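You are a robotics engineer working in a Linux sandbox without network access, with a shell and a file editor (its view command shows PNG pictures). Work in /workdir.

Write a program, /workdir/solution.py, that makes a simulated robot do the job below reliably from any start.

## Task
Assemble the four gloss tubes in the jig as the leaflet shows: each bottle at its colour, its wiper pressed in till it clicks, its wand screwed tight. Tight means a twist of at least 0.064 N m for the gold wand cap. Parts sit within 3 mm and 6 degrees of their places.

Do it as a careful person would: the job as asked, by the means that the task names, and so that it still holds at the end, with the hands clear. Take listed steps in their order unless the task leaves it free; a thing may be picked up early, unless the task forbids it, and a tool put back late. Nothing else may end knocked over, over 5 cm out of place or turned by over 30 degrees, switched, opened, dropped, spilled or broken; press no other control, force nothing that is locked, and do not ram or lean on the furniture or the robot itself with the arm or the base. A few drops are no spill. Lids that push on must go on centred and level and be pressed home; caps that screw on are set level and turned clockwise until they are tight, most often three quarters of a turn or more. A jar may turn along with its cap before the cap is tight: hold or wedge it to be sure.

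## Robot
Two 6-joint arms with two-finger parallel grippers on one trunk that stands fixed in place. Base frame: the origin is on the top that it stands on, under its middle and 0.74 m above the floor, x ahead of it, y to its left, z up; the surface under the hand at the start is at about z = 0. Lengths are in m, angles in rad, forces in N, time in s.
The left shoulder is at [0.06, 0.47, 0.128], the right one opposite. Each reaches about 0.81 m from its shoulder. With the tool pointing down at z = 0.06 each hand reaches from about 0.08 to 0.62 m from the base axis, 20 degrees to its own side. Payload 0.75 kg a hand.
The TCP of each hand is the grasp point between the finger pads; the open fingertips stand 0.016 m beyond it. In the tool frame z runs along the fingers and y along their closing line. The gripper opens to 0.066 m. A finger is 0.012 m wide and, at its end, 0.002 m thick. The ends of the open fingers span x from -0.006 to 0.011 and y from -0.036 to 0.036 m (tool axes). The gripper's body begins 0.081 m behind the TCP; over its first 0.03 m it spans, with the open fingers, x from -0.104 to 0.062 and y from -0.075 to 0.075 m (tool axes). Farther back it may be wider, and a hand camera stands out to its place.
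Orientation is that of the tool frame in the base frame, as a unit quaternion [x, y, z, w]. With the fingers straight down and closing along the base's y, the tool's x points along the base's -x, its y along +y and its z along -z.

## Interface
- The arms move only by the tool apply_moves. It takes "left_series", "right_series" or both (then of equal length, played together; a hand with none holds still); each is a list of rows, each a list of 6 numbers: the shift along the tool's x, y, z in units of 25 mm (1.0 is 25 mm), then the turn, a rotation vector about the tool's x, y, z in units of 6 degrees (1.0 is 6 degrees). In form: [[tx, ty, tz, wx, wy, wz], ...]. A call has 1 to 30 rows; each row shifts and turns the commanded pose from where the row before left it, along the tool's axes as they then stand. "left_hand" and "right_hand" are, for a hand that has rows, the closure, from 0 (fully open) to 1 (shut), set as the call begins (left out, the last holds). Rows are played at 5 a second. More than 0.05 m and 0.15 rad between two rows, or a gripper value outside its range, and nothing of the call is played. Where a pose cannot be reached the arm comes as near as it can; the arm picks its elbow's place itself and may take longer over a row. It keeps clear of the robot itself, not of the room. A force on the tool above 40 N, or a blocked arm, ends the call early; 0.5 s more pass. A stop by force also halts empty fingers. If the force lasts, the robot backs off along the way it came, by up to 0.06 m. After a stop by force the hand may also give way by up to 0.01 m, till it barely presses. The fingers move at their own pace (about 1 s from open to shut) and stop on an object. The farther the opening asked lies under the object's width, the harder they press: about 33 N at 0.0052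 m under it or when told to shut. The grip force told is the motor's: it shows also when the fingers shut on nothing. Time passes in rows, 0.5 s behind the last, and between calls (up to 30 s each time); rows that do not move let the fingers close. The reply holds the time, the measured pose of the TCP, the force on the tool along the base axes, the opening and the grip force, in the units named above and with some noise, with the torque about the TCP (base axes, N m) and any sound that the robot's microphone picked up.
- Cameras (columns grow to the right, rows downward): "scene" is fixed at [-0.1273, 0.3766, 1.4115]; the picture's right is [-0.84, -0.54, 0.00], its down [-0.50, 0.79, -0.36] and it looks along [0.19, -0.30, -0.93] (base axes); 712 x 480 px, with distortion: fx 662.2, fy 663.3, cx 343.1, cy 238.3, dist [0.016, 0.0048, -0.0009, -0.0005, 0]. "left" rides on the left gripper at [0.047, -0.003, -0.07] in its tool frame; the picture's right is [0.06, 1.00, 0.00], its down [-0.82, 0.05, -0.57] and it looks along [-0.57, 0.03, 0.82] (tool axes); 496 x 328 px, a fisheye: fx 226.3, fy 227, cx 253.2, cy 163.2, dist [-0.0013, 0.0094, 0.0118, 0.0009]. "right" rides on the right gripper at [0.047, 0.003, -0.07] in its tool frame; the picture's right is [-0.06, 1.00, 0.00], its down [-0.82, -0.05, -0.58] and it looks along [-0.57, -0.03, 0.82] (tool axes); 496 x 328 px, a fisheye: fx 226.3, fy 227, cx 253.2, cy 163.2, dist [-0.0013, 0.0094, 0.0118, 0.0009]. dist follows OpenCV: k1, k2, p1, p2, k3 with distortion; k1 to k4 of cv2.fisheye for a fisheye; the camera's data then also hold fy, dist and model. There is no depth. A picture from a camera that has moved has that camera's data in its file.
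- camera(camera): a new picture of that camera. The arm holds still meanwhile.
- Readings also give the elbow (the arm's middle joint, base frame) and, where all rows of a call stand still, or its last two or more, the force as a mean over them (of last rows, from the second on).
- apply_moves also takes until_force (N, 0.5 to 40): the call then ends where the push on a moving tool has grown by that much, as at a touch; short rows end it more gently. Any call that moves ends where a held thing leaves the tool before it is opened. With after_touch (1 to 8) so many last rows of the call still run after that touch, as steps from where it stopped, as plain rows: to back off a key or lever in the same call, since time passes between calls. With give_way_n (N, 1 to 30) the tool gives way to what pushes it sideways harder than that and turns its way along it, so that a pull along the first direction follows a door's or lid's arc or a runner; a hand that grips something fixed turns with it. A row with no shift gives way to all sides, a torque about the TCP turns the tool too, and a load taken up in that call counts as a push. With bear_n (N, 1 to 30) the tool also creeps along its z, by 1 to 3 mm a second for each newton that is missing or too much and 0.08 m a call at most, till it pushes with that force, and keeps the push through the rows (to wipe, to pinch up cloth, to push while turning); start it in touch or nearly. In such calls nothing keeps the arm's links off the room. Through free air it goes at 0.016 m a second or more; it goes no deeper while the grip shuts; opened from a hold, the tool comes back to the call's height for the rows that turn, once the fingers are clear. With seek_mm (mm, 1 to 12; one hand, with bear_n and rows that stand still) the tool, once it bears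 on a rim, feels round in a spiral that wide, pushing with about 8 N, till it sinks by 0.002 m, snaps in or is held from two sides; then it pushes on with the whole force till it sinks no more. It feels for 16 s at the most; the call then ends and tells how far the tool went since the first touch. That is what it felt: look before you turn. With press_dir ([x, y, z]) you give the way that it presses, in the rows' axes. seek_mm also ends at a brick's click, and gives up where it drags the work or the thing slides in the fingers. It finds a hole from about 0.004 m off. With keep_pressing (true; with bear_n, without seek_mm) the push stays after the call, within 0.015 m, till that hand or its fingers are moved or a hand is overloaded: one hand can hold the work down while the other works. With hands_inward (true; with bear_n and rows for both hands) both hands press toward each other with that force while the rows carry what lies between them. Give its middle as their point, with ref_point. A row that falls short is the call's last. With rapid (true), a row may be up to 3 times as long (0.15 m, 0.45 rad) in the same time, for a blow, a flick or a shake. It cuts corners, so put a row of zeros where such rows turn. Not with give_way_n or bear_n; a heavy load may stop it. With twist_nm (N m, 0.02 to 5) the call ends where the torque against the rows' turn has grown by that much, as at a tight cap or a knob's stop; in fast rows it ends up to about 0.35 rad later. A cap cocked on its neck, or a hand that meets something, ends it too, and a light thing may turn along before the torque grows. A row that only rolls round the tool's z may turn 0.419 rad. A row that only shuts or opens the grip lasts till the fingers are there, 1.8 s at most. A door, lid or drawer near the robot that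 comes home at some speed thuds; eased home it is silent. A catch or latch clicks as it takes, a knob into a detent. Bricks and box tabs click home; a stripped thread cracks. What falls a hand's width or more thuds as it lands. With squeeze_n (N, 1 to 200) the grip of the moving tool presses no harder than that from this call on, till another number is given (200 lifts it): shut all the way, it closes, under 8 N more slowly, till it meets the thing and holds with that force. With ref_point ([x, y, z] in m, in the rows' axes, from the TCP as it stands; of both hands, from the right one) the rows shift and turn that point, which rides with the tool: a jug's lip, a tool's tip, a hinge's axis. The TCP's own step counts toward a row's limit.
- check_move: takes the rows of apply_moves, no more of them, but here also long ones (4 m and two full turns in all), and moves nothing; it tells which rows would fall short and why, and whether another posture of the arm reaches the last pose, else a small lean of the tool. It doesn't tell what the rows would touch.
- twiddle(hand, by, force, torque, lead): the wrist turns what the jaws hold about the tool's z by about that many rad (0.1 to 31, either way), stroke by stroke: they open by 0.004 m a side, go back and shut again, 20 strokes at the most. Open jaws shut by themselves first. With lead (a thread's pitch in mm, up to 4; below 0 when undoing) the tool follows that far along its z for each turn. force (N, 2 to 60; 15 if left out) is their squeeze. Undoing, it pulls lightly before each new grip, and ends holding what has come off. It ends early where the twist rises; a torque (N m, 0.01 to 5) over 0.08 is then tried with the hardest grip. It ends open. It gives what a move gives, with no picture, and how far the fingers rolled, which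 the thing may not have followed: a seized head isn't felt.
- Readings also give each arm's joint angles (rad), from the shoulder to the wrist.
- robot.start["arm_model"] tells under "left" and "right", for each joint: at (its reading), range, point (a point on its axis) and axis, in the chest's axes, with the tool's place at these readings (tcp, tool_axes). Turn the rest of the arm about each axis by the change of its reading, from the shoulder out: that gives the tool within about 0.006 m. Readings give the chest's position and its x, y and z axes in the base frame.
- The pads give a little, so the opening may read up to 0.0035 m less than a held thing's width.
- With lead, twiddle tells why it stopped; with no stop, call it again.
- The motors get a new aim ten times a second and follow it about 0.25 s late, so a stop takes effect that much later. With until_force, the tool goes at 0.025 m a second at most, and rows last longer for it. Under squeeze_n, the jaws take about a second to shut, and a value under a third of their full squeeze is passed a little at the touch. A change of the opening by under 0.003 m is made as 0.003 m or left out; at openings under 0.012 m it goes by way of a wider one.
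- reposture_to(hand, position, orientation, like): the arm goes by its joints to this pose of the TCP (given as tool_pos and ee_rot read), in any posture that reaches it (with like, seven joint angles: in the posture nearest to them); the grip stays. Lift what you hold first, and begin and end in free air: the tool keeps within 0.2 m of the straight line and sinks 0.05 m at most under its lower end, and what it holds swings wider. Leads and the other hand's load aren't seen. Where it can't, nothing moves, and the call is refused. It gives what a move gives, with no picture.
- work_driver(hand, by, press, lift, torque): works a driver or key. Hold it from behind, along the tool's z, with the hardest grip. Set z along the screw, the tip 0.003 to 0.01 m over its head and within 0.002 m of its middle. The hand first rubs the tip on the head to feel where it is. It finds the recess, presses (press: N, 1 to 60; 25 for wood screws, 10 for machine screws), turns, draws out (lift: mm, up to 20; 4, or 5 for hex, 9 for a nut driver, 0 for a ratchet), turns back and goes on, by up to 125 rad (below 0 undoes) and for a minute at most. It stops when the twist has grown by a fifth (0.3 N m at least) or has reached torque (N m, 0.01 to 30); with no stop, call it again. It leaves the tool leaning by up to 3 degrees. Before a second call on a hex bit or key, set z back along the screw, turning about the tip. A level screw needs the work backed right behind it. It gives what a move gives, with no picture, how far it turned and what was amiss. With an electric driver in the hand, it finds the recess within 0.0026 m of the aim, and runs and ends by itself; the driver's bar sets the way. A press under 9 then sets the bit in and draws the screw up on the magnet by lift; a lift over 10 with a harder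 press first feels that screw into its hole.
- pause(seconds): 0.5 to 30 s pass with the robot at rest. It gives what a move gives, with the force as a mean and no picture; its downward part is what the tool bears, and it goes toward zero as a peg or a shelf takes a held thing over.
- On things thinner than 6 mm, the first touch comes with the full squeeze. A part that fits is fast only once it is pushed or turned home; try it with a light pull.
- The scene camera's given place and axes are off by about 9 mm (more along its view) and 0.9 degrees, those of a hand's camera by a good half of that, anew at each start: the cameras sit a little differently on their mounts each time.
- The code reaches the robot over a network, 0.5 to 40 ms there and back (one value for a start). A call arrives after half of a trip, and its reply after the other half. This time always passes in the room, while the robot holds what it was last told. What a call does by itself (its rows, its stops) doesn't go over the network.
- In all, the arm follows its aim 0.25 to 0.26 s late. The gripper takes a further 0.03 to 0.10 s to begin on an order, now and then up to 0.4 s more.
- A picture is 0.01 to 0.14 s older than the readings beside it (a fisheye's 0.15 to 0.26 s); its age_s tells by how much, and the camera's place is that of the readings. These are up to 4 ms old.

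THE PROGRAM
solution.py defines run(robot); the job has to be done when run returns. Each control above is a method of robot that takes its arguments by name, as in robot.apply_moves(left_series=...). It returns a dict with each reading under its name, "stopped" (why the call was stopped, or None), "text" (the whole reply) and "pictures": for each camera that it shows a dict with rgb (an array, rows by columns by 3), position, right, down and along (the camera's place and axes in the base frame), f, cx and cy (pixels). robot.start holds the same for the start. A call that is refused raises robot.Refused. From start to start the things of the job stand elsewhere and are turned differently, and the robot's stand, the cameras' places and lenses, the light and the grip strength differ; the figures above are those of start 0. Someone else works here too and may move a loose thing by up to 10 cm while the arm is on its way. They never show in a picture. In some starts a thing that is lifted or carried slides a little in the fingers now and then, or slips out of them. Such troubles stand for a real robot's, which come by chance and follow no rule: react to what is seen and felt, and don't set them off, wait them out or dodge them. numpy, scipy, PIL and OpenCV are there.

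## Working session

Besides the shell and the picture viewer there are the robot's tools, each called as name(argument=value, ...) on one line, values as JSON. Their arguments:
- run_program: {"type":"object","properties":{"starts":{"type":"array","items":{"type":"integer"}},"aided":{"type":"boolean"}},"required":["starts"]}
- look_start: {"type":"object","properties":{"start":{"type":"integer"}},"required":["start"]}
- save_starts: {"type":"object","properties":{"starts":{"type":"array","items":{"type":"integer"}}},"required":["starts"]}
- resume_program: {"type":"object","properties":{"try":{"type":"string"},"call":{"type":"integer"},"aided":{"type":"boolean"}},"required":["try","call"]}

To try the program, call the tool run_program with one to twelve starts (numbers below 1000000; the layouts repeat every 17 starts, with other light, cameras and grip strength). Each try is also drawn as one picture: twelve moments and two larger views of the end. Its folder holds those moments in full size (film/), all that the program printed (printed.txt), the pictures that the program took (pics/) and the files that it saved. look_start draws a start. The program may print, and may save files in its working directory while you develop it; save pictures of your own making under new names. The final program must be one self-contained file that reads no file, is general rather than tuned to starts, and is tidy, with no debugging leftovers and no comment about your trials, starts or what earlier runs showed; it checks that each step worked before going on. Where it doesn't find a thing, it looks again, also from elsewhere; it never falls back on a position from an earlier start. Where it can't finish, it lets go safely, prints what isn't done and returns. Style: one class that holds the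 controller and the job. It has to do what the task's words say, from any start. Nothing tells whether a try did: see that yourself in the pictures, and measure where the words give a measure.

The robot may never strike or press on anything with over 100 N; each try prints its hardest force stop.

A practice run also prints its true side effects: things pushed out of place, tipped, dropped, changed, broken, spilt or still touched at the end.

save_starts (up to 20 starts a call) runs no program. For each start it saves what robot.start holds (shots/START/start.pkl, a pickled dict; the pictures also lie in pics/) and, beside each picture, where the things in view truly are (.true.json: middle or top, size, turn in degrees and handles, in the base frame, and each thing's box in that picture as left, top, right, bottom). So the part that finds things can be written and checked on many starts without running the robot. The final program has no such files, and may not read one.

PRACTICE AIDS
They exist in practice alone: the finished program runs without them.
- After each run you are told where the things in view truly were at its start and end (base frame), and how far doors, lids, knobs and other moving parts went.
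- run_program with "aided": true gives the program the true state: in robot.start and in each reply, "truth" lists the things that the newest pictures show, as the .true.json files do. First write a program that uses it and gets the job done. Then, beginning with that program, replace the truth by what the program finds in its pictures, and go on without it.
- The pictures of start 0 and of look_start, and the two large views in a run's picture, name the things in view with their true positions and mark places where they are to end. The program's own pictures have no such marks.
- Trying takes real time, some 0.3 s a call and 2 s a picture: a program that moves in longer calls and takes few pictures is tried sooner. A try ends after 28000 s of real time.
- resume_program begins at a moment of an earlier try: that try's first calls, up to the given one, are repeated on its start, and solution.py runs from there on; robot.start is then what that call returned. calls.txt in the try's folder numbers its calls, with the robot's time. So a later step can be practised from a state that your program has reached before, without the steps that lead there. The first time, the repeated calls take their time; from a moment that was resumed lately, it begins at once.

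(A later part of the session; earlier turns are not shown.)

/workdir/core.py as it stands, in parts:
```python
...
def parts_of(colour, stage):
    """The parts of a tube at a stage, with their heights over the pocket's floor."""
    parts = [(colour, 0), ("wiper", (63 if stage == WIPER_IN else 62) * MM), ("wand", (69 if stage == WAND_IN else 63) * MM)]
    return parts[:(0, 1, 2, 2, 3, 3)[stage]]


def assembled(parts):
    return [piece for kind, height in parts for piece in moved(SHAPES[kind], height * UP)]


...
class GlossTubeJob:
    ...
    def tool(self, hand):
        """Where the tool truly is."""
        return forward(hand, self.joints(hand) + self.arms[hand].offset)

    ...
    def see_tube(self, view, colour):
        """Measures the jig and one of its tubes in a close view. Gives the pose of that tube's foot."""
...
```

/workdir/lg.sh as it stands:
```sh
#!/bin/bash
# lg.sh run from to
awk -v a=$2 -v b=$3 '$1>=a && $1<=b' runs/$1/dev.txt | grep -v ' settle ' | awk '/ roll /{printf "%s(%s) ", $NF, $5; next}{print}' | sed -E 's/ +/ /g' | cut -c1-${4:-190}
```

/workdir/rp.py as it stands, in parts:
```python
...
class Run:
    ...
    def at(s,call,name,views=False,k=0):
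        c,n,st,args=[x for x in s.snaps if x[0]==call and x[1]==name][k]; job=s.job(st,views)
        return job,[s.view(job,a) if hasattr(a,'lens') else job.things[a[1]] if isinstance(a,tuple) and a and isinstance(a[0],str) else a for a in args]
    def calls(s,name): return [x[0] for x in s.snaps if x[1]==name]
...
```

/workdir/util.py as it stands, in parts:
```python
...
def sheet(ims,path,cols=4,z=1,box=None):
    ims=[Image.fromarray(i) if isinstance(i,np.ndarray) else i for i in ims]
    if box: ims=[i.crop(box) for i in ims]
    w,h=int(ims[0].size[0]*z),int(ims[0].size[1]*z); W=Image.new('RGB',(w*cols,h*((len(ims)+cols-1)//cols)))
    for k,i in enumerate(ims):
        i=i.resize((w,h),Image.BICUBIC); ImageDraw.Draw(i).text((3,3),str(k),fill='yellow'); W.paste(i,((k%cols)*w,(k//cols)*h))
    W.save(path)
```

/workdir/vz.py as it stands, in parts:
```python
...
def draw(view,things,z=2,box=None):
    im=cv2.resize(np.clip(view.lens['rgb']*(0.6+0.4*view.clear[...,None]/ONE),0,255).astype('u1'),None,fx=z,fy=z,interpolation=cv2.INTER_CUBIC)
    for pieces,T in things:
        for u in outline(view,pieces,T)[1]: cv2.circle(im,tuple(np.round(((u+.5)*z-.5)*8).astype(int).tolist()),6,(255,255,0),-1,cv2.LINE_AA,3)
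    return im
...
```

```bash
cd /workdir && ./lg.sh 014_start9 430 572 | cut -c1-165; cat > w4.py <<'E'
from rp import *
import sys
R=Run('014_start9')
ims=[]
for c in [c for c in R.calls('see_tube') if 460<c<580]:
    job,a=R.at(c,'see_tube'); v=a[0]; held=job.arms[v.hand].held
    foot=job.see_tube(v,a[1]); th=[(assembled(parts_of(a[1],job.stages[a[1]])),foot)]+([(held.pieces,v.tool@held.grip)] if held else [])
    ims.append(draw(v,th,2)[:,130:830]); print(c,end=' ')
util.sheet(ims,'viz/w4.png',3,.75)
E
OMP_NUM_THREADS=1 python w4.py
```

```text
 430 562 152 see_tube purple err [ 2.6 0.2 -1.3] tilt 0/0 yaw -0.4 sh 0.68/175 last 0.67/113 n10
 430 562 152 seated purple 4 True sh 0.78/80 last 0.78/80 n1
 430 562 152 advance orange
 430 562 152 fetch wand
 430 562 158 take wand@[ 292. -187. 11.] right a78 h9 o29 lean12 side0 c5.0
 434 577 158 see_again wand True err [ 1.2 -0.5 -0.2] tilt 89/90 sh 0.83/150 last 0.75/150 n9
 437 580 160 see_again wand True err [ 1.2 -0.4 -0. ] tilt 89/90 sh 0.87/146 last 0.87/146 n9
 443 586 160 push True [ 0.3 1.5 -0.6] F [0. 2.1 3. ]
 445 587 160 fingers 0 -> 20.8 
 446 589 160 put_down right
 449 597 160 see_in_hand wand slid [ 0.3 -0.1 -2. ] [ 0.1 -0.9 0.7] | err [ 2.7 -0.2 0.8] tilt 91/91 w20.8 sh 0.88/121 last 0.88/121 n1
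 455 603 160 push True [-0.9 0.3 -9. ] F [-2.4 -6.8 16.3]
 456 604 160 fingers 29 -> 28.6 
 457 606 160 fetch wand
 457 606 168 take wand@[260. -20. 11.] left a70 h16 o38 lean20 side-0 c2.7
 461 624 168 see_again wand True err [ -4.6 -0.6 -13.6] tilt 90/111 sh 0.76/112 last 0.19/120 n9
 462 627 170 fingers 29 -> 28.6 
 467 630 170 see_again wand True err [ -6.9 -2. -12.3] tilt 91/111 sh 0.62/104 last 0.61/104 n9
 473 635 170 push True [ 1.2 -1. 1.9] F [ 0.6 -1.6 1.9]
 476 638 170 fingers 0 -> 19.7 
 481 649 172 see_in_hand wand slid [ 0.7 -0.8 -0. ] [0.2 0. 0.9] | err [ -9.6 -14.5 -9.9] tilt 1/20 w18.1 sh 0.53/98 last 0.27/75 n46
 481 649 173 see_tube orange err [ 2.8 -0.1 -0.7] tilt 0/0 yaw -0.2 sh 0.53/193 last 0.44/121 n10
 485 654 174 see_in_hand wand slid [ 0.6 -0.9 0.6] [0.3 1.5 1.9] | err [ -9.5 -14.5 -9.7] tilt 2/20 w18.1 sh 0.45/95 last 0.27/81 n46
 485 654 175 see_tube orange err [ 2.6 -0.1 -1.2] tilt 0/0 yaw -0.4 sh 0.53/174 last 0.39/107 n10
 485 654 175 lower left
 489 659 175 push True [ 0.7 0.2 -0.4] F [ 1.4 -0.7 2. ]
 490 660 175 push True [ 0.9 0.2 -0.2] F [ 0.9 -0.4 2.7]
 491 661 175 push True [ 0.5 0.4 -0.8] F [ 0.7 -1.8 1.2]
 492 662 175 push True [0.6 0.6 0.3] F [ 0.3 -1.6 2.5]
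 493 663 175 push True [-0.1 1. 0.4] F [ 1.1 -0.7 1.8]
 494 664 175 push True [-0. 1.6 -2.2] F [0.3 0.7 5.1]
 495 665 175 fingers 29 -> 28.9 
 498 667 177 see_tube orange err [ 3.1 0.8 -0.4] tilt 0/0 yaw -0.1 sh 0.59/229 last 0.41/111 n10
 498 667 177 seated orange 4 True sh 0.47/80 last 0.47/80 n1
 498 667 177 advance red
 498 667 177 fetch wand
 498 667 188 take wand@[ 263. -295. 11.] right a90 h-21 o13 lean0 side0 c3.8
 502 688 189 see_again wand True err [ 0.2 -0.9 -0.6] tilt 89/90 sh 0.89/152 last 0.86/152 n9
 505 691 189 see_again wand True err [ 0.2 -0.4 -0.6] tilt 89/90 sh 0.88/152 last 0.88/152 n9
 507 693 189 push True [-0.9 -0.4 -0.4] F [1.5 0.5 2.5]
 508 694 189 fingers 0 -> 4.1 
 509 695 189 put_down right
 512 699 189 see_in_hand wand slid [ 0.8 -0.1 -1. ] [-0. -0. 0.3] | err [ 2.6 -0.9 1. ] tilt 90/91 w4.1 sh 0.80/97 last 0.80/97 n1
 516 703 189 push True [-0.4 1. -2.1] F [-0.6 -2.9 8.4]
 517 704 189 fingers 13 -> 13.0 
 518 706 189 fetch wand
 518 706 196 take wand@[260. -20. 11.] left a70 h16 o29 lean25 side-15 c3.6
 522 720 197 see_again wand True err [ 2.3 -0.5 -0.3] tilt 89/90 sh 0.92/146 last 0.92/146 n9
 527 726 198 see_again wand True err [ 2.4 -1.4 0.3] tilt 90/90 sh 0.90/138 last 0.89/138 n9
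 531 729 198 push True [ 2.3 -0.3 -0.8] F [1.8 0.4 5.5]
 534 732 198 fingers 0 -> 20.8 
 538 740 200 see_in_hand wand slid [-0.6 0.1 -0.9] [-0.1 -0.6 -0.6] | err [ 3.1 0.5 -0.8] tilt 1/2 w20.8 sh 0.56/38 last 0.33/89 n46
 538 740 201 see_tube red err [ 2.8 0.5 -0.8] tilt 0/0 yaw -0.1 sh 0.69/286 last 0.60/121 n10
 541 744 202 see_in_hand wand slid [-4.2 -0. -4.4] [-0.2 21.7 -0.5] | err [-1.7 -4.2 0.2] tilt 22/2 w20.8 sh 0.61/39 last 0.31/90 n46
 541 744 204 see_tube red err [ 3. 0.2 -0.8] tilt 0/0 yaw -0.1 sh 0.70/278 last 0.54/119 n10
 544 749 204 see_in_hand wand slid [-4.2 -0.1 -4.7] [-0.3 21.4 -0.6] | err [-1.4 -2.3 -2.8] tilt 0/24 w20.8 sh 0.52/39 last 0.52/39 n1
 544 749 205 see_tube red err [ 3. 0.1 -0.8] tilt 0/0 yaw -0.3 sh 0.59/303 last 0.35/82 n10
 544 749 205 lower left
 546 752 205 push True [-0.1 0.9 -0.7] F [ 1.3 -1.5 2.9]
 547 753 205 push True [ 0.1 0.7 -0.7] F [ 1.2 -0.7 3. ]
 548 754 205 push True [ 0.1 0.7 -0.5] F [ 2.6 -0.4 2.2]
 549 756 205 push True [-1.1 2.1 -2.2] F [2.8 0.7 5.1]
 550 757 205 push True [-4.3 3.2 -3.9] F [ 6.6 -1.9 6.5]
 557 762 205 push True [ 0.4 0.6 -0.4] F [ 1.8 -0.9 2.9]
 558 763 205 push True [ 0.7 0.3 -0.4] F [ 1.3 -1.7 2.3]
 559 765 205 push True [ 0.1 1. -0. ] F [ 0.7 -1.3 2.1]
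 560 766 205 push True [-3.2 1. -1.8] F [3.7 0.3 5.6]
 561 767 205 push True [-5. 3. -5.2] F [ 7.2 -1.8 8. ]
 566 771 206 push True [-0.1 0.2 -0.1] F [0.6 0.3 2. ]
 567 772 206 push True [-0.3 0.1 0. ] F [ 0.7 -0.7 2.5]
 568 774 206 push True [-0.3 0.3 -0.1] F [ 0.4 -0.7 2.1]
 569 775 206 push True [-0.6 0.4 0.5] F [ 1.4 -1.6 2.9]
 570 776 206 push True [-3.1 0.7 -1.6] F [3.7 0.4 6.9]
 571 776 206 push True [ -3.5 2.2 -10.8] F [ 5.8 4.9 21.6]
 572 778 206 fingers 29 -> 28.9 
481 485 498 538 541 544 575 
```

View /workdir/viz/w4.png

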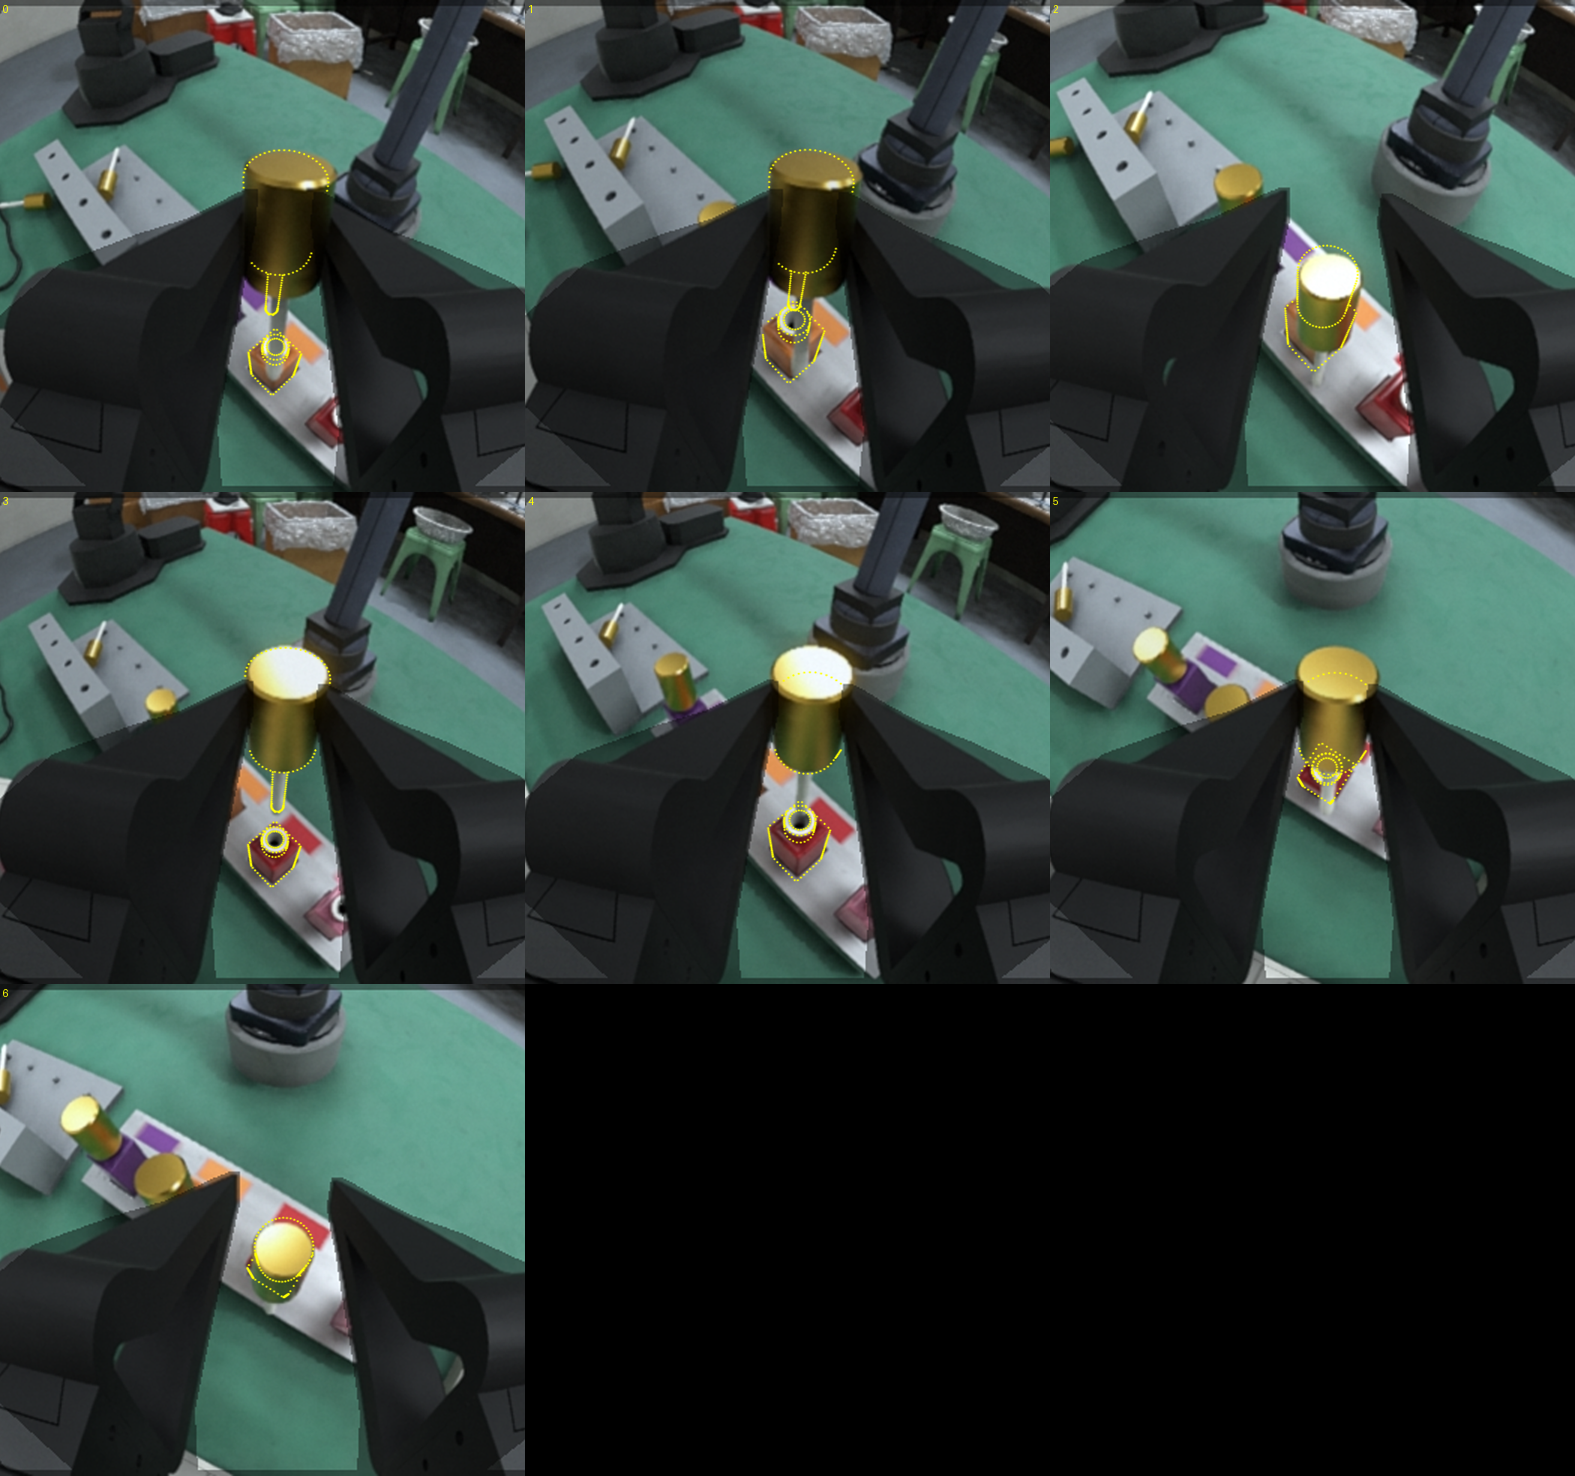

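```bash
cd /workdir && ./lg.sh 014_start8 478 530 | cut -c1-165; echo; ./lg.sh 014_start7 236 315 | cut -c1-330; echo;  ./lg.sh 014_start16 298 380 | cut -c1-165
```

```text
 478 590 153 push True [ 1.5 -0.5 -0.5] F [-0.2 0.7 2.1]
 479 591 153 push True [ 1.6 -0.6 -3. ] F [0. 0.8 4.9]
 480 592 153 fingers 29 -> 29.0 
 483 594 156 see_tube orange err [-5.4 -0. -0.2] tilt 0/0 yaw 0.1 sh 0.79/282 last 0.72/111 n10
 483 594 156 seated orange 4 True sh 0.70/80 last 0.70/80 n1
 483 594 156 advance red
 483 594 156 fetch wand
 483 594 162 take wand@[ 340. -315. 11.] right a114 h-34 o13 lean24 side0 c5.7
 486 606 162 see_again wand True err [-6.6 -0.3 -0.5] tilt 90/90 sh 0.67/157 last 0.59/146 n9
 490 610 163 see_again wand True err [-7. 0.1 -1.4] tilt 89/90 sh 0.59/148 last 0.53/131 n9
 493 613 163 push True [ 0.3 0.5 -1.3] F [-3.2 -0.7 8.1]
 495 614 163 fingers 0 -> 4.8 
 496 616 163 put_down right
 497 618 163 # stopped in row 5 (right hand): the held thing left the tool; the commanded pose is now the measured one ['stopped in row 5 (right hand): the held thin
 497 618 163 !! put_down the right arm was stopped on its way shares 
 497 618 163 !! fetch the right arm was stopped on its way shares 
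 497 618 163 !! advance the right arm was stopped on its way shares 
 497 618 163 recover
 498 619 163 advance red
 507 629 165 take_stock missing [] hints [] sh 0.65/290 last 0.15/389 n5
 507 629 165 fetch wand
 507 629 171 take wand@[ 290. -325. 11.] right a61 h16 o29 lean32 side-15 c5.0
 510 641 171 see_again wand True err [-7.7 1.2 -0.1] tilt 90/90 sh 0.87/120 last 0.25/119 n9
 513 644 172 see_again wand True err [-7.4 1.1 0.2] tilt 90/90 sh 0.82/142 last 0.81/142 n9
 517 647 172 push True [ 0.2 -0.8 -1.6] F [ 1. -1.1 2.9]
 519 649 172 fingers 0 -> 21.2 
 523 657 172 see_in_hand wand slid [-0.6 0.1 0.6] [0.1 1.8 0.3] | err [-4.5 0.4 -1.4] tilt 3/3 w20.9 sh 0.90/96 last 0.90/96 n1
 523 657 174 see_tube red err [-5.7 -0.1 -0.1] tilt 0/0 yaw 0.5 sh 0.75/201 last 0.61/124 n10
 527 661 174 see_in_hand wand slid [-0.3 0.1 0.2] [0.1 1.9 0.4] | err [-5. -0.3 -0.9] tilt 0/0 w20.9 sh 0.63/96 last 0.63/96 n1
 527 661 176 see_tube red err [-5.3 -0.1 -0.4] tilt 0/0 yaw 0.1 sh 0.67/159 last 0.52/113 n10
 527 661 176 lower right
 529 665 176 push True [ 0.2 -0.9 -1.8] F [-0.2 0.7 2. ]
 530 666 176 push True [ 0.3 -0.8 -1.1] F [0.9 1.9 2. ]

 237 308 103 push True [ 0.5 0.1 -0.8] F [1.1 0.8 5.6]
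 238 309 103 push True [-0.1 -0.6 -4.5] F [ 3.8 1. 16.3]
 239 310 103 fingers 32 -> 31.2 
 242 312 104 see_tube purple err [ 6.1 0.2 -0.4] tilt 0/0 yaw 0.3 sh 0.76/216 last 0.60/116 n10
 242 312 104 seated purple 2 True 
 242 312 104 advance orange
 242 312 104 fetch wiper
 242 312 106 take wiper@[ 147. -131. 6.] right a0 h12 o32 lean0 side0 c0.7
 245 318 106 see_again wiper True err [ 6.6 -0. 0.3] tilt 0/0 sh 0.92/57 last 0.92/57 n9
 248 321 107 see_again wiper False err [52.6 81. 0.3] tilt 0/0 sh 0.00/61 last 0.00/63 n9
 248 321 107 !! take the wiper is not where it was shares 
 248 321 107 !! fetch the wiper is not where it was shares 
 248 321 107 !! advance the wiper is not where it was shares 
 248 321 107 recover
 249 324 107 advance orange
 258 334 112 take_stock missing [] hints [] sh 0.79/19 last 0.14/240 n93
 258 334 112 fetch wiper
 258 334 117 take wiper@[ 221. -284. 6.] right a0 h12 o32 lean0 side0 c0.9
 261 346 117 see_again wiper True err [6. 0.4 0.3] tilt 0/0 sh 0.92/57 last 0.92/57 n9
 264 349 118 see_again wiper True err [6.2 0.6 0.2] tilt 0/0 sh 0.76/61 last 0.76/61 n9
 267 351 118 push True [-0.5 -0.7 -0.4] F [0.6 1.4 3. ]
 268 353 118 fingers 0 -> 14.8 
 272 358 118 see_in_hand wiper slid [ 0.1 0.1 -1.4] [ 0. -0.7 0. ] | err [6.5 0.4 0.5] tilt 1/1 w14.8 sh 0.45/46 last 0.45/46 n1
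 272 358 119 see_tube orange err [ 6.2 0.2 -0.1] tilt 0/0 yaw 0.4 sh 0.75/251 last 0.63/102 n10
 276 363 120 see_in_hand wiper slid [ 0.5 0.1 -1.9] [ 0.1 -1. 0. ] | err [6.1 0.4 1.5] tilt 1/0 w14.8 sh 0.46/45 last 0.46/45 n1
 276 363 121 see_tube orange err [ 6.3 0.2 -0.2] tilt 0/0 yaw 0.5 sh 0.72/215 last 0.54/69 n10
 276 363 121 lower right
 278 366 121 push True [ 0.1 -0.3 -0.9] F [5.7 9.5 1.7]
 279 366 121 push True [-0.2 -0.7 -3.9] F [4.7 9.8 4.2]
 280 367 121 fingers 32 -> 31.7 
 283 369 122 see_tube orange err [ 6.1 -0. 0.1] tilt 0/0 yaw 0.3 sh 0.74/325 last 0.68/114 n10
 283 369 122 seated orange 2 True 
 283 369 122 advance red
 283 369 122 fetch wiper
 283 369 125 take wiper@[ 171. -380. 6.] right a15 h12 o25 lean15 side0 c1.1
 286 378 126 see_again wiper True err [5.6 0.8 0.3] tilt 0/0 sh 0.91/50 last 0.91/50 n9
 287 380 126 # None ["right hand out of reach, approached as far as the arm can: row 5 (row 5: the arm would meet the robot's body; short by 0.012 m and 0.0 rad)"]
 287 380 126 !! take the right arm was stopped shares 
 287 380 126 !! fetch the right arm was stopped shares 
 287 380 126 !! advance the right arm was stopped shares 
 287 380 126 recover
 288 381 126 advance red
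 288 381 126 fetch wiper
 288 381 128 take wiper@[ 171. -380. 6.] right a15 h12 o25 lean15 side-0 c1.3
 291 386 129 see_again wiper True err [5.3 0.5 0.2] tilt 0/0 sh 0.89/50 last 0.13/46 n9
 292 387 129 # None ["right hand out of reach, approached as far as the arm can: row 1 (row 1: the arm would meet the robot's body; short by 0.004 m and 0.0 rad)"]
 292 387 129 !! take the right arm was stopped shares 
 292 387 129 !! fetch the right arm was stopped shares 
 292 387 129 !! advance the right arm was stopped shares 
 292 387 129 recover
 293 388 129 advance red
 293 388 129 fetch wiper
 293 388 131 take wiper@[ 170. -380. 6.] right a15 h12 o32 lean15 side-0 c1.2
 296 392 131 see_again wiper True err [5.4 0.7 0.3] tilt 0/0 sh 0.91/50 last 0.91/50 n9
 297 394 132 fingers 25 -> 27.3 
 298 395 132 # None ["right hand out of reach, approached as far as the arm can: row 3 (row 3: the arm would meet the robot's body; short by 0.01 m and 0.0 rad)"]
 298 395 132 !! take the right arm was stopped shares 
 298 395 132 !! fetch the right arm was stopped shares 
 298 395 132 !! advance the right arm was stopped shares 
 298 395 132 recover
 299 396 132 advance pink
 299 396 132 fetch wiper
 299 396 134 take wiper@[ 170. -380. 6.] right a30 h12 o32 lean30 side-0 c1.5
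 302 400 134 see_again wiper True err [5.4 0.8 0.3] tilt 0/0 sh 0.91/48 last 0.91/48 n9
 303 402 134 fingers 25 -> 24.2 
 306 405 134 see_again wiper True err [5.7 0.7 0.2] tilt 0/0 sh 0.81/48 last 0.81/48 n9
 308 406 134 push True [-0.5 0.3 0.2] F [ 1.3 -0.1 2.7]
 309 408 134 fingers 0 -> 14.0 
 313 414 135 see_in_hand wiper slid [ 0.2 -0. 0.1] [ 0. -0. 0.] | err [ 6.2 1.4 -0.5] tilt 1/1 w14.0 sh 0.30/32 last 0.30/32 n1
 313 414 135 see_tube pink err [6.3 0.4 0.7] tilt 0/0 yaw -0.8 sh 0.70/351 last 0.19/10 n10

 299 397 120 fingers 0 -> 13.9 
 303 406 121 see_in_hand wiper slid [-0. 0.2 -0.7] [0. 0. 0.] | err [ 1.6 -0.7 4. ] tilt 0/3 w13.9 sh 0.30/31 last 0.30/31 n1
 303 406 122 see_tube pink err [ 2.2 -0.5 -0.4] tilt 0/0 yaw 0.6 sh 0.77/75 last 0.33/10 n10
 308 410 122 see_in_hand wiper slid [-0.1 0.3 -1.3] [0. 0. 0.] | err [ 1.9 -1.3 4.6] tilt 0/3 w13.9 sh 0.42/31 last 0.42/31 n1
 308 410 122 see_tube pink err [ 2.1 0. -0.6] tilt 0/0 yaw 0.5 sh 0.83/75 last 0.65/15 n10
 308 410 122 lower right
 314 416 122 push True [-1.4 -0.3 -1.9] F [ 3.2 12.5 3.7]
 315 417 122 push True [-1.5 -0.8 -5.7] F [ 0. 0.5 11.6]
 319 420 123 push True [-0.6 -1.8 -8.1] F [ 3.1 12.8 4.4]
 326 425 123 push True [-1.4 -0.3 -1.7] F [0.5 3.5 5.8]
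 327 426 123 push True [-1.7 -1.5 -5.7] F [ 1.8 5.1 11.5]
 331 429 123 push True [-1.7 -0.7 -3.3] F [ 4. 13.5 2.5]
 332 430 123 push True [-1.6 -0.8 -7.2] F [ 3.2 13.1 4.6]
 336 434 123 push True [-0.1 -0.5 -2.2] F [ 3. 13.9 2.6]
 337 434 123 push True [-0.9 -2.1 -6. ] F [ 0.1 5.1 12.6]
 342 439 123 push True [-2.2 -0.8 -1.9] F [ 0.3 -1.1 8.1]
 343 440 123 push True [-2.3 -1.1 -6. ] F [0.6 2.3 9.2]
 346 442 123 push True [-0.8 -1.4 -1.9] F [0.8 5.9 9.4]
 347 443 123 push True [-0.8 -1.4 -5.9] F [0.7 4.2 8.2]
 348 444 123 !! advance the wiper doesn't go in shares 
 348 444 123 recover
 349 445 123 advance pink
 349 445 123 put_down right
 352 449 124 see_in_hand wiper slid [-0.8 0.2 -2.6] [0. 0.1 0. ] | err [ 0.8 -2.5 -2. ] tilt 0/19 w13.7 sh 0.46/31 last 0.46/31 n1
 356 453 124 push True [-0. 0.4 -0.6] F [0.1 0.2 2.1]
 357 454 124 fingers 32 -> 31.7 
 358 456 124 fetch wiper
 358 456 128 take wiper@[180. 100. 6.] left a0 h12 o25 lean0 side-0 c0.5
 362 470 129 see_again wiper True err [ 2.6 -1. 0.2] tilt 0/0 sh 0.92/57 last 0.92/57 n9
 365 475 131 see_again wiper True err [ 2.8 -0.9 0.2] tilt 0/0 sh 0.73/61 last 0.70/61 n9
 369 479 131 push True [ 0.1 0.5 -0.6] F [ 1. -1.1 2.9]
 370 480 131 fingers 0 -> 13.9 
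 374 485 132 see_in_hand wiper slid [-0.1 0.1 -0.2] [ 0. 0.1 -0. ] | err [ 2.3 -0.5 -0.1] tilt 0/0 w13.9 sh 0.37/42 last 0.37/42 n1
 374 485 133 see_tube pink err [ 2.2 0. -0.6] tilt 0/0 yaw 0.3 sh 0.72/182 last 0.53/102 n10
 377 488 133 see_in_hand wiper slid [ 0. 0.1 -0.4] [0. 0. 0.] | err [ 1.7 -0.9 0.5] tilt 0/1 w13.9 sh 0.33/42 last 0.33/42 n1
 377 488 134 see_tube pink err [ 2.1 0.2 -0.6] tilt 0/0 yaw 0.3 sh 0.67/158 last 0.38/73 n10
 377 488 135 lower left
 379 492 135 push True [-0.1 0.2 0.1] F [ 1. -0.3 3.5]
 380 492 135 push True [-0.8 1.3 -2.9] F [-0.2 0.3 11. ]
```

```bash
cd /workdir && ./lg.sh 014_start4 225 830 | grep -v 'seated\|recover\|!! take\|!! fetch' | cut -c1-150
```

```text
 225 301 98 fingers 0 -> 14.8 
 229 306 99 see_in_hand wiper slid [-0.3 0.3 -0.4] [-0.1 -1. -0. ] | err [ 0.8 4.2 -1.4] tilt 0/1 w14.8 sh 0.35/44 last 0.35/44 n1
 229 306 99 see_tube purple err [-0.1 3.7 -0.4] tilt 0/0 yaw 1.2 sh 0.72/297 last 0.49/110 n10
 236 312 100 see_in_hand wiper slid [ 0.1 0.4 -1. ] [-0.1 -1.5 -0. ] | err [ 0.7 3.9 -1. ] tilt 1/1 w14.8 sh 0.32/43 last 0.32/43 n1
 236 312 100 see_tube purple err [-0.1 3.8 -0.5] tilt 0/0 yaw 1.3 sh 0.73/203 last 0.37/78 n10
 236 312 100 lower right
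 242 318 100 push True [-1.5 0. 0.4] F [3.5 9. 0.5]
 243 318 100 push True [-1.4 -1.1 -2. ] F [4.4 8.9 3.9]
 244 319 100 fingers 25 -> 24.8 
 247 321 101 see_tube purple err [ 0.2 4. -0.3] tilt 0/0 yaw 1.4 sh 0.73/266 last 0.56/124 n10
 247 321 101 advance orange
 247 321 101 fetch wiper
 247 321 104 take wiper@[160. -66. 6.] left a0 h12 o32 lean0 side0 c0.6
 251 333 105 see_again wiper True err [ 1.4 -0.1 0.3] tilt 0/0 sh 0.92/57 last 0.92/57 n9
 258 339 105 see_again wiper True err [ 2.1 -0.5 0.5] tilt 0/0 sh 0.60/60 last 0.57/60 n9
 263 344 106 push True [ 0.5 -0.3 0.3] F [ 0.1 -0.8 2.4]
 264 346 106 fingers 0 -> 12.9 
 268 351 106 see_in_hand wiper slid [0. 0. 0.] [0. 0. 0.] | err [ 0.4 3.9 -6.1] tilt 1/0 w12.9 sh 0.22/39 last 0.22/39 n1
 268 351 107 see_tube orange err [-0.5 3.7 -0. ] tilt 1/0 yaw 1.2 sh 0.76/567 last 0.58/110 n10
 272 355 108 see_in_hand wiper slid [0. 0. 0.] [0. 0. 0.] | err [ 0.4 4.3 -6.9] tilt 1/0 w12.9 sh 0.21/37 last 0.21/37 n1
 272 355 109 see_tube orange err [-0.8 3.6 -0.2] tilt 0/0 yaw 1.2 sh 0.74/476 last 0.46/76 n10
 272 355 109 lower left
 274 359 109 push True [ 0.6 0.6 -1.9] F [ 0.8 -0.4 1.9]
 275 359 109 push True [ 0.4 1.5 -2. ] F [ 0.5 -1.8 9.2]
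 276 360 109 fingers 32 -> 31.4 
 279 362 111 see_tube orange err [-0.1 3.8 0.1] tilt 1/0 yaw 1.2 sh 0.70/521 last 0.37/109 n10
 279 362 111 advance red
 279 362 111 fetch wiper
 279 362 114 take wiper@[ 159. -233. 6.] right a30 h12 o32 lean30 side0 c1.4
 283 375 115 see_again wiper True err [5.3 1.1 0.3] tilt 0/0 sh 0.87/50 last 0.87/50 n9
 287 379 116 see_again wiper True err [5.1 1.1 0.4] tilt 0/0 sh 0.55/50 last 0.55/50 n9
 289 381 116 push True [ 0.7 -1.1 -0.9] F [0.2 1.1 3.3]
 291 384 116 fingers 0 -> 14.8 
 295 392 116 see_in_hand wiper slid [-0.4 -0.1 0.2] [-0. -0.1 -0. ] | err [-0.5 3.6 -2.8] tilt 1/1 w14.8 sh 0.32/36 last 0.32/36 n1
 295 392 117 see_tube red err [-1.3 2.4 -0.2] tilt 0/0 yaw 1.2 sh 0.73/163 last 0.16/14 n10
 301 397 118 see_in_hand wiper slid [-0.7 -0.2 0.6] [-0. -0.1 -0. ] | err [-0.8 3.5 -3.3] tilt 0/0 w14.8 sh 0.32/36 last 0.32/36 n1
 301 397 119 see_tube red err [-1.5 2.2 -0.2] tilt 0/0 yaw 1.3 sh 0.72/181 last 0.28/23 n10
 301 397 119 lower right
 307 403 119 push True [ 0.7 -0.4 1.6] F [0. 0.2 3.4]
 308 404 119 push True [-0.1 -0.9 -1.6] F [ 2.3 10.6 1. ]
 309 406 119 fingers 32 -> 31.8 
 312 408 120 see_tube red err [-1.4 2.4 -0.2] tilt 0/0 yaw 1.2 sh 0.72/277 last 0.59/111 n10
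 312 408 120 advance pink
 312 408 120 fetch wiper
 312 408 122 take wiper@[ 158. -313. 6.] right a30 h12 o32 lean30 side0 c2.0
 315 416 122 see_again wiper True err [6.6 1.2 0.3] tilt 0/0 sh 0.89/50 last 0.89/50 n9
 322 422 123 see_again wiper True err [6.6 1.4 0.4] tilt 0/0 sh 0.55/50 last 0.55/50 n9
 327 426 123 push True [-0.6 -1.5 0.2] F [0.1 0.7 2.2]
 330 429 123 fingers 0 -> 14.8 
 334 438 123 see_in_hand wiper slid [-0.2 0.3 0.8] [-0. -0.1 -0. ] | err [-1.7 3.5 -2.9] tilt 1/1 w14.1 sh 0.30/35 last 0.30/35 n1
 334 438 124 see_tube pink err [-2.2 3. -0.6] tilt 0/0 yaw 1.1 sh 0.77/60 last 0.23/13 n10
 339 442 124 see_in_hand wiper slid [-0.4 0.4 1.4] [-0. -0.2 -0. ] | err [-2.1 4.2 -4. ] tilt 0/0 w14.1 sh 0.32/36 last 0.32/36 n1
 339 442 125 see_tube pink err [-2. 2.5 -0.4] tilt 0/0 yaw 1.2 sh 0.72/71 last 0.29/23 n10
 339 442 125 lower right
 345 448 125 push True [-1. 0.4 -1. ] F [0.6 2. 6.2]
 346 448 125 push True [-1.2 -0.7 -3.1] F [0.5 5.2 8.7]
 347 449 125 fingers 32 -> 31.8 
 350 452 127 see_tube pink err [-2.1 2.5 -0.2] tilt 0/0 yaw 1.3 sh 0.61/255 last 0.29/111 n10
 350 452 127 advance purple
 350 452 127 press purple
 353 456 128 see_tube purple err [ 1.4 3.2 -0.4] tilt 0/0 yaw 1.2 sh 0.65/503 last 0.59/123 n10
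 357 461 130 see_tube purple err [ 1.3 3. -0.3] tilt 0/0 yaw 1.3 sh 0.64/484 last 0.59/120 n10
 358 465 130 fingers 10 -> 10.7 
 363 469 130 push True [ 0.9 -0.6 1. ] F [-0.8 0.4 8.8]
 364 470 130 push True [ 0.6 -1.1 -4.9] F [ 1.9 3.3 16. ]
 365 471 130 # None ['heard: snap']
 365 471 130 push True [ 0.4 -1.2 -8.8] F [ 0.9 2. 19.8]
 366 472 130 advance orange
 366 472 130 press orange
 370 481 132 see_tube orange err [-0.5 4.8 0.9] tilt 1/0 yaw 1.4 sh 0.60/359 last 0.30/123 n10
 370 481 132 !! press the wiper is not where it was shares 
 370 481 132 !! advance the wiper is not where it was shares 
 370 481 132 advance orange
 379 494 137 take_stock missing [] hints [] sh 0.67/10 last 0.19/147 n125
 379 494 137 fetch wiper
 379 494 164 !! advance no wiper can be taken where it lies shares 
 379 494 164 advance orange
 379 494 164 fetch wiper
 379 494 164 look_everywhere
 428 580 185 take_stock missing [] hints [] sh 0.50/153 last 0.38/213 n282
 428 580 187 take wiper@[ 556. -400. 7.] right a62 h12 o32 lean18 side0 c3.1
 431 606 189 see_again wiper True err [ 280.5 -386.4 -71. ] tilt 80/0 sh 0.36/71 last 0.23/71 n108
 436 613 191 see_again wiper False err [ 280.5 -386.4 -71. ] tilt 80/0 sh 0.28/79 last 0.21/69 n108
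 436 613 191 !! advance the wiper is not where it was shares 
 437 617 191 advance orange
 446 626 196 take_stock missing ['wiper'] hints [('wiper', array([ 476.1, -403.8, 6.9])), ('wiper', array([ 560.7, -385.7, 6.9])), ('wiper', array([ 6
 446 626 196 fetch wiper
 446 626 196 look_everywhere
 496 687 218 take_stock missing [] hints [] sh 0.51/342 last 0.17/321 n295
 496 687 221 take wiper@[ 473. -402. 7.] right a62 h12 o25 lean18 side0 c3.1
 499 714 223 see_again wiper True err [ 200.7 -389.5 -71.1] tilt 79/0 sh 0.34/79 last 0.20/72 n108
 500 717 223 fingers 32 -> 31.4 
 506 727 225 see_again wiper True err [ 204. -388.9 -71. ] tilt 80/0 sh 0.37/79 last 0.21/67 n108
 514 744 226 push True [ 0.1 0. -0.1] F [0.8 0.8 4.4]
 515 745 226 fingers 0 -> 12.9 
 519 752 226 see_in_hand wiper slid [-0. 0. -0.] [0. 0. 0.] | err [-0.2 4.1 48.7] tilt 1/26 w12.6 sh 0.07/39 last 0.07/39 n1
 519 752 227 see_tube orange err [0.5 4.5 0.4] tilt 0/0 yaw 0.5 sh 0.49/357 last 0.19/54 n10
 522 755 227 see_in_hand wiper slid [-0. 0. -0.] [0. 0. 0.] | err [-1.2 4.8 17.6] tilt 1/0 w12.6 sh 0.12/38 last 0.12/38 n1
 522 755 228 see_tube orange err [0.2 4.7 0.3] tilt 0/0 yaw 0.3 sh 0.59/342 last 0.30/25 n10
 522 755 228 lower right
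 528 761 228 push True [-1.4 -0.4 -6.5] F [-2.1 -3.2 4.6]
 535 766 228 push True [ 0.1 -1.6 -6. ] F [ 0.9 -0.7 8. ]
 540 770 228 push True [ 0.2 -1.5 -6.4] F [0.2 1.7 6.2]
 543 773 228 push True [ 1.2 -2.3 -6.1] F [3.6 0.7 7. ]
 546 775 228 push True [ 1. -1.9 -6.5] F [1.1 0.6 8.3]
 553 781 228 push True [ 0.4 -0.9 -6.1] F [-2. -1.9 5.5]
 557 784 228 push True [ 0.8 -1.6 -6. ] F [-2.7 -3.7 6.3]
 558 785 228 !! advance the wiper doesn't go in shares 
 559 786 228 advance orange
 559 786 228 put_down right
 562 792 230 see_in_hand wiper slid [-0. 0. -0.] [0. 0. 0.] | err [-114.6 -106.4 13.2] tilt 80/0 w12.6 sh 0.12/38 last 0.12/38 n1
 568 798 230 push True [-0.5 0.9 -1.1] F [-0.6 1.3 7.3]
 569 799 230 fingers 32 -> 31.1 
 570 800 230 fetch wiper
 570 800 233 take wiper@[ 160. -120. 7.] left a50 h12 o32 lean30 side0 c2.6
 574 813 237 see_again wiper False err [-116.3 -105.5 -71. ] tilt 80/0 sh 0.00/80 last 0.00/71 n108
 574 813 237 !! advance the wiper is not where it was shares 
 575 817 237 advance orange
 585 832 244 take_stock missing [] hints [] sh 0.64/9 last 0.21/246 n179
 585 832 244 fetch wiper
 585 832 273 !! advance no wiper can be taken where it lies shares 
 585 832 273 advance orange
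 585 832 273 fetch wiper
 585 832 273 look_everywhere
 635 918 296 take_stock missing [] hints [] sh 0.50/207 last 0.20/395 n256
 635 918 299 take wiper@[ 557. -399. 7.] right a62 h12 o25 lean18 side0 c3.5
 638 945 302 see_again wiper False err [ 280.4 -385.1 -71. ] tilt 80/0 sh 0.34/72 last 0.20/72 n108
 638 945 302 !! advance the wiper is not where it was shares 
 639 950 302 advance orange
 648 959 309 take_stock missing [] hints [] sh 0.43/240 last 0.15/238 n135
 648 959 309 fetch wiper
 648 959 312 take wiper@[ 561. -388. 7.] right a62 h12 o32 lean18 side0 c3.4
 651 972 316 see_again wiper True err [ 282.1 -370.7 -71.1] tilt 80/0 sh 0.38/79 last 0.25/71 n108
 655 983 320 see_again wiper True err [ 285.7 -372.2 -71. ] tilt 81/0 sh 0.42/79 last 0.19/67 n108
 660 996 320 push True [-0.1 -0.2 -2.6] F [ 1.4 -0.3 2.3]
 663 1000 320 # stopped in row 1 (right hand): the held thing left the tool; the commanded pose is now the measured one ['stopped in row 1 (right hand
 663 1000 320 fingers 0 -> 11.5 
 664 1001 320 # stopped in row 4 (right hand): the held thing left the tool; the commanded pose is now the measured one ['stopped in row 4 (right hand
 664 1001 320 !! advance the wiper is not where it was shares 
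 665 1003 320 advance red
 674 1015 326 take_stock missing ['wiper'] hints [('wiper', array([ 550.2, -420.5, 6.9])), ('wiper', array([ 677.5, -519.8, 6.9]))] sh 0.44/239 last 0
 674 1015 326 press red
 678 1027 329 see_tube red err [-2. 4.2 -0.5] tilt 1/1 yaw 1.1 sh 0.66/501 last 0.60/123 n10
 684 1033 330 see_tube red err [-1.6 3.7 -0.4] tilt 1/1 yaw 1.3 sh 0.65/496 last 0.60/120 n10
 685 1037 330 fingers 10 -> 10.0 
 691 1042 331 push True [ 0.3 -1.1 -0.2] F [-2.5 5. 1.3]
 692 1043 331 # None ['heard: snap']
 692 1043 331 push True [-0.2 0.9 -4.5] F [ 1.5 -4.5 16.2]
 693 1044 331 advance pink
 693 1044 331 press pink
 696 1046 333 see_tube pink err [-3.2 3.9 -0.3] tilt 1/0 yaw 1.3 sh 0.71/624 last 0.65/122 n10
 701 1052 334 see_tube pink err [-3.2 3.7 -0.5] tilt 1/0 yaw 1.2 sh 0.71/615 last 0.59/121 n10
 702 1056 334 fingers 10 -> 9.2 
 707 1060 334 push True [-0.4 0.5 -1.2] F [ 0.4 -1.2 1.8]
 708 1061 334 push True [-1. 1.4 -5.3] F [ 1.2 -0.4 14.8]
 709 1062 334 # None ['heard: snap']
 709 1062 334 push True [-1.1 1.7 -9.1] F [-2.2 3.3 24.4]
 710 1063 334 advance purple
 710 1063 334 fetch wand
 710 1063 341 take wand@[ 332. -381. 11.] right a61 h16 o38 lean29 side0 c2.4
 714 1077 342 see_again wand True err [7.4 4.6 0.2] tilt 89/89 sh 0.80/111 last 0.78/110 n9
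 714 1077 342 see_again wand False err [ 38.6 -29.9 0. ] tilt 90/90 sh 0.15/143 last 0.15/143 n1
 718 1081 343 see_again wand True err [7.5 4.2 0.6] tilt 89/89 sh 0.86/143 last 0.85/143 n9
 721 1084 343 push True [-2.2 -1.3 -1.3] F [ 1.6 -0.6 2.7]
 724 1087 343 fingers 0 -> 20.7 
 728 1094 344 see_in_hand wand slid [ 0.7 1. -0.3] [ 0. -3.7 0.2] | err [ 0.8 1.9 -0.8] tilt 5/3 w20.7 sh 0.73/109 last 0.73/109 n1
 728 1094 345 see_tube purple err [0.6 3.2 0. ] tilt 0/0 yaw 1.3 sh 0.74/285 last 0.61/113 n10
 735 1101 346 see_in_hand wand slid [ 0.8 1. -0.6] [ 0.1 -2.9 0.2] | err [ 0.9 2.1 -0.9] tilt 1/2 w20.7 sh 0.69/108 last 0.69/108 n1
 735 1101 347 see_tube purple err [ 0.9 2.9 -0.1] tilt 0/0 yaw 1.1 sh 0.69/284 last 0.59/111 n10
 735 1101 347 lower right
 741 1108 347 push True [-1.4 1.5 1.9] F [0.3 2.5 2.8]
 742 1108 347 push True [-1.4 1.1 2.6] F [0.4 1.6 3.5]
 743 1109 347 push True [-1.5 2.1 2.6] F [-0.4 1.1 2.8]
 744 1110 347 push True [-1.7 1.5 1.2] F [-1.1 1.4 1.3]
 745 1111 347 push True [-1.8 1.6 2.1] F [0.7 1.8 2.7]
 746 1113 347 push True [-0.7 0.8 -0.6] F [-0.4 -0.9 4.8]
 747 1114 347 fingers 38 -> 37.7 
 750 1116 350 see_tube purple err [-0. 2.5 -0.6] tilt 0/0 yaw 1.1 sh 0.73/395 last 0.70/110 n10
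 750 1116 350 advance red
 750 1116 350 fetch wand
 750 1116 361 take wand@[ 360. -328. 11.] right a100 h16 o29 lean18 side15 c5.2
 754 1138 362 see_again wand False err [ 38.6 -29.9 0. ] tilt 90/90 sh 0.22/150 last 0.21/150 n9
 754 1138 362 !! advance the wand is not where it was shares 
 755 1140 362 advance red
 764 1149 370 take_stock missing ['wiper'] hints [('wiper', array([ 358.1, -333.4, 6.9])), ('wiper', array([ 509. , -405.6, 6.9]))] sh 0.70/345 last 0
 764 1149 370 fetch wand
 764 1149 377 take wand@[ 353. -321. 11.] right a61 h16 o38 lean29 side0 c3.0
 767 1168 378 see_again wand True err [ 6.9 6.4 -0.6] tilt 90/90 sh 0.82/84 last 0.82/84 n9
 772 1173 379 see_again wand True err [7. 5.5 0.2] tilt 90/90 sh 0.72/133 last 0.72/133 n9
 774 1175 379 push True [-3.3 0.5 -2.8] F [ 1.5 -0.4 2.9]
 776 1177 379 fingers 0 -> 20.7 
 780 1185 379 see_in_hand wand slid [-1.9 0.7 -0.5] [ 0.1 -1.8 0.3] | err [-1.7 1.6 -1.1] tilt 3/1 w20.7 sh 0.63/105 last 0.63/105 n1
 780 1185 381 see_tube red err [-1.9 2.7 -0.4] tilt 0/0 yaw 1.2 sh 0.72/192 last 0.60/117 n10
 787 1192 381 see_in_hand wand slid [-1.9 1.1 -0.2] [ 0.3 -1.6 1. ] | err [-1. 1.7 -1.4] tilt 1/3 w20.7 sh 0.59/105 last 0.59/105 n1
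 787 1192 383 see_tube red err [-1.4 2.4 -0.2] tilt 0/0 yaw 1.3 sh 0.75/176 last 0.58/105 n10
 787 1192 383 lower right
 793 1199 383 push True [-0.1 0.5 3.5] F [ 1.3 6.6 -0.2]
 794 1199 383 push True [0.8 0.2 0.3] F [-0.2 5.7 0.4]
 795 1200 383 push True [-0.4 -0.7 3.9] F [-0.2 2. 2. ]
 796 1202 383 push True [-0.4 -0.7 3.9] F [-0.3 2.2 3. ]
 797 1203 383 push True [-0.1 -0.3 5. ] F [-0.3 1.3 1.7]
 798 1203 383 push True [-0.9 -0.9 0.2] F [-1.8 -1.7 5.2]
 799 1204 383 fingers 38 -> 37.7 
 802 1206 385 see_tube red err [-1.6 2. -0.8] tilt 0/0 yaw 0.9 sh 0.74/189 last 0.69/110 n10
 802 1206 385 advance pink
 802 1206 385 fetch wand
 802 1206 413 take wand@[ 368. -181. 11.] right a90 h-21 o13 lean15 side15 c5.3
 805 1242 414 see_again wand False err [ 90.9 -59.2 0. ] tilt 90/90 sh 0.04/118 last 0.04/109 n9
 805 1242 414 !! advance the wand is not where it was shares 
 806 1244 414 advance pink
 815 1255 426 take_stock missing ['wand', 'wiper'] hints [('wiper', array([228.4, -79.1, 6.9])), ('wiper', array([ 278.3, -319.8, 6.9])), ('wiper', ar
 815 1255 426 fetch wand
 815 1255 485 take wand@[296. -67. 11.] right a118 h16 o29 lean31 side15 c6.9
 818 1292 485 see_again wand True err [ 3. 2.6 -0. ] tilt 90/90 sh 0.86/131 last 0.86/131 n9
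 825 1300 487 see_again wand True err [3. 2.8 0.2] tilt 89/90 sh 0.81/129 last 0.77/129 n9
 830 1304 487 push True [ 0.5 -0.2 -3.4] F [-3.9 -1.9 9.1]
```

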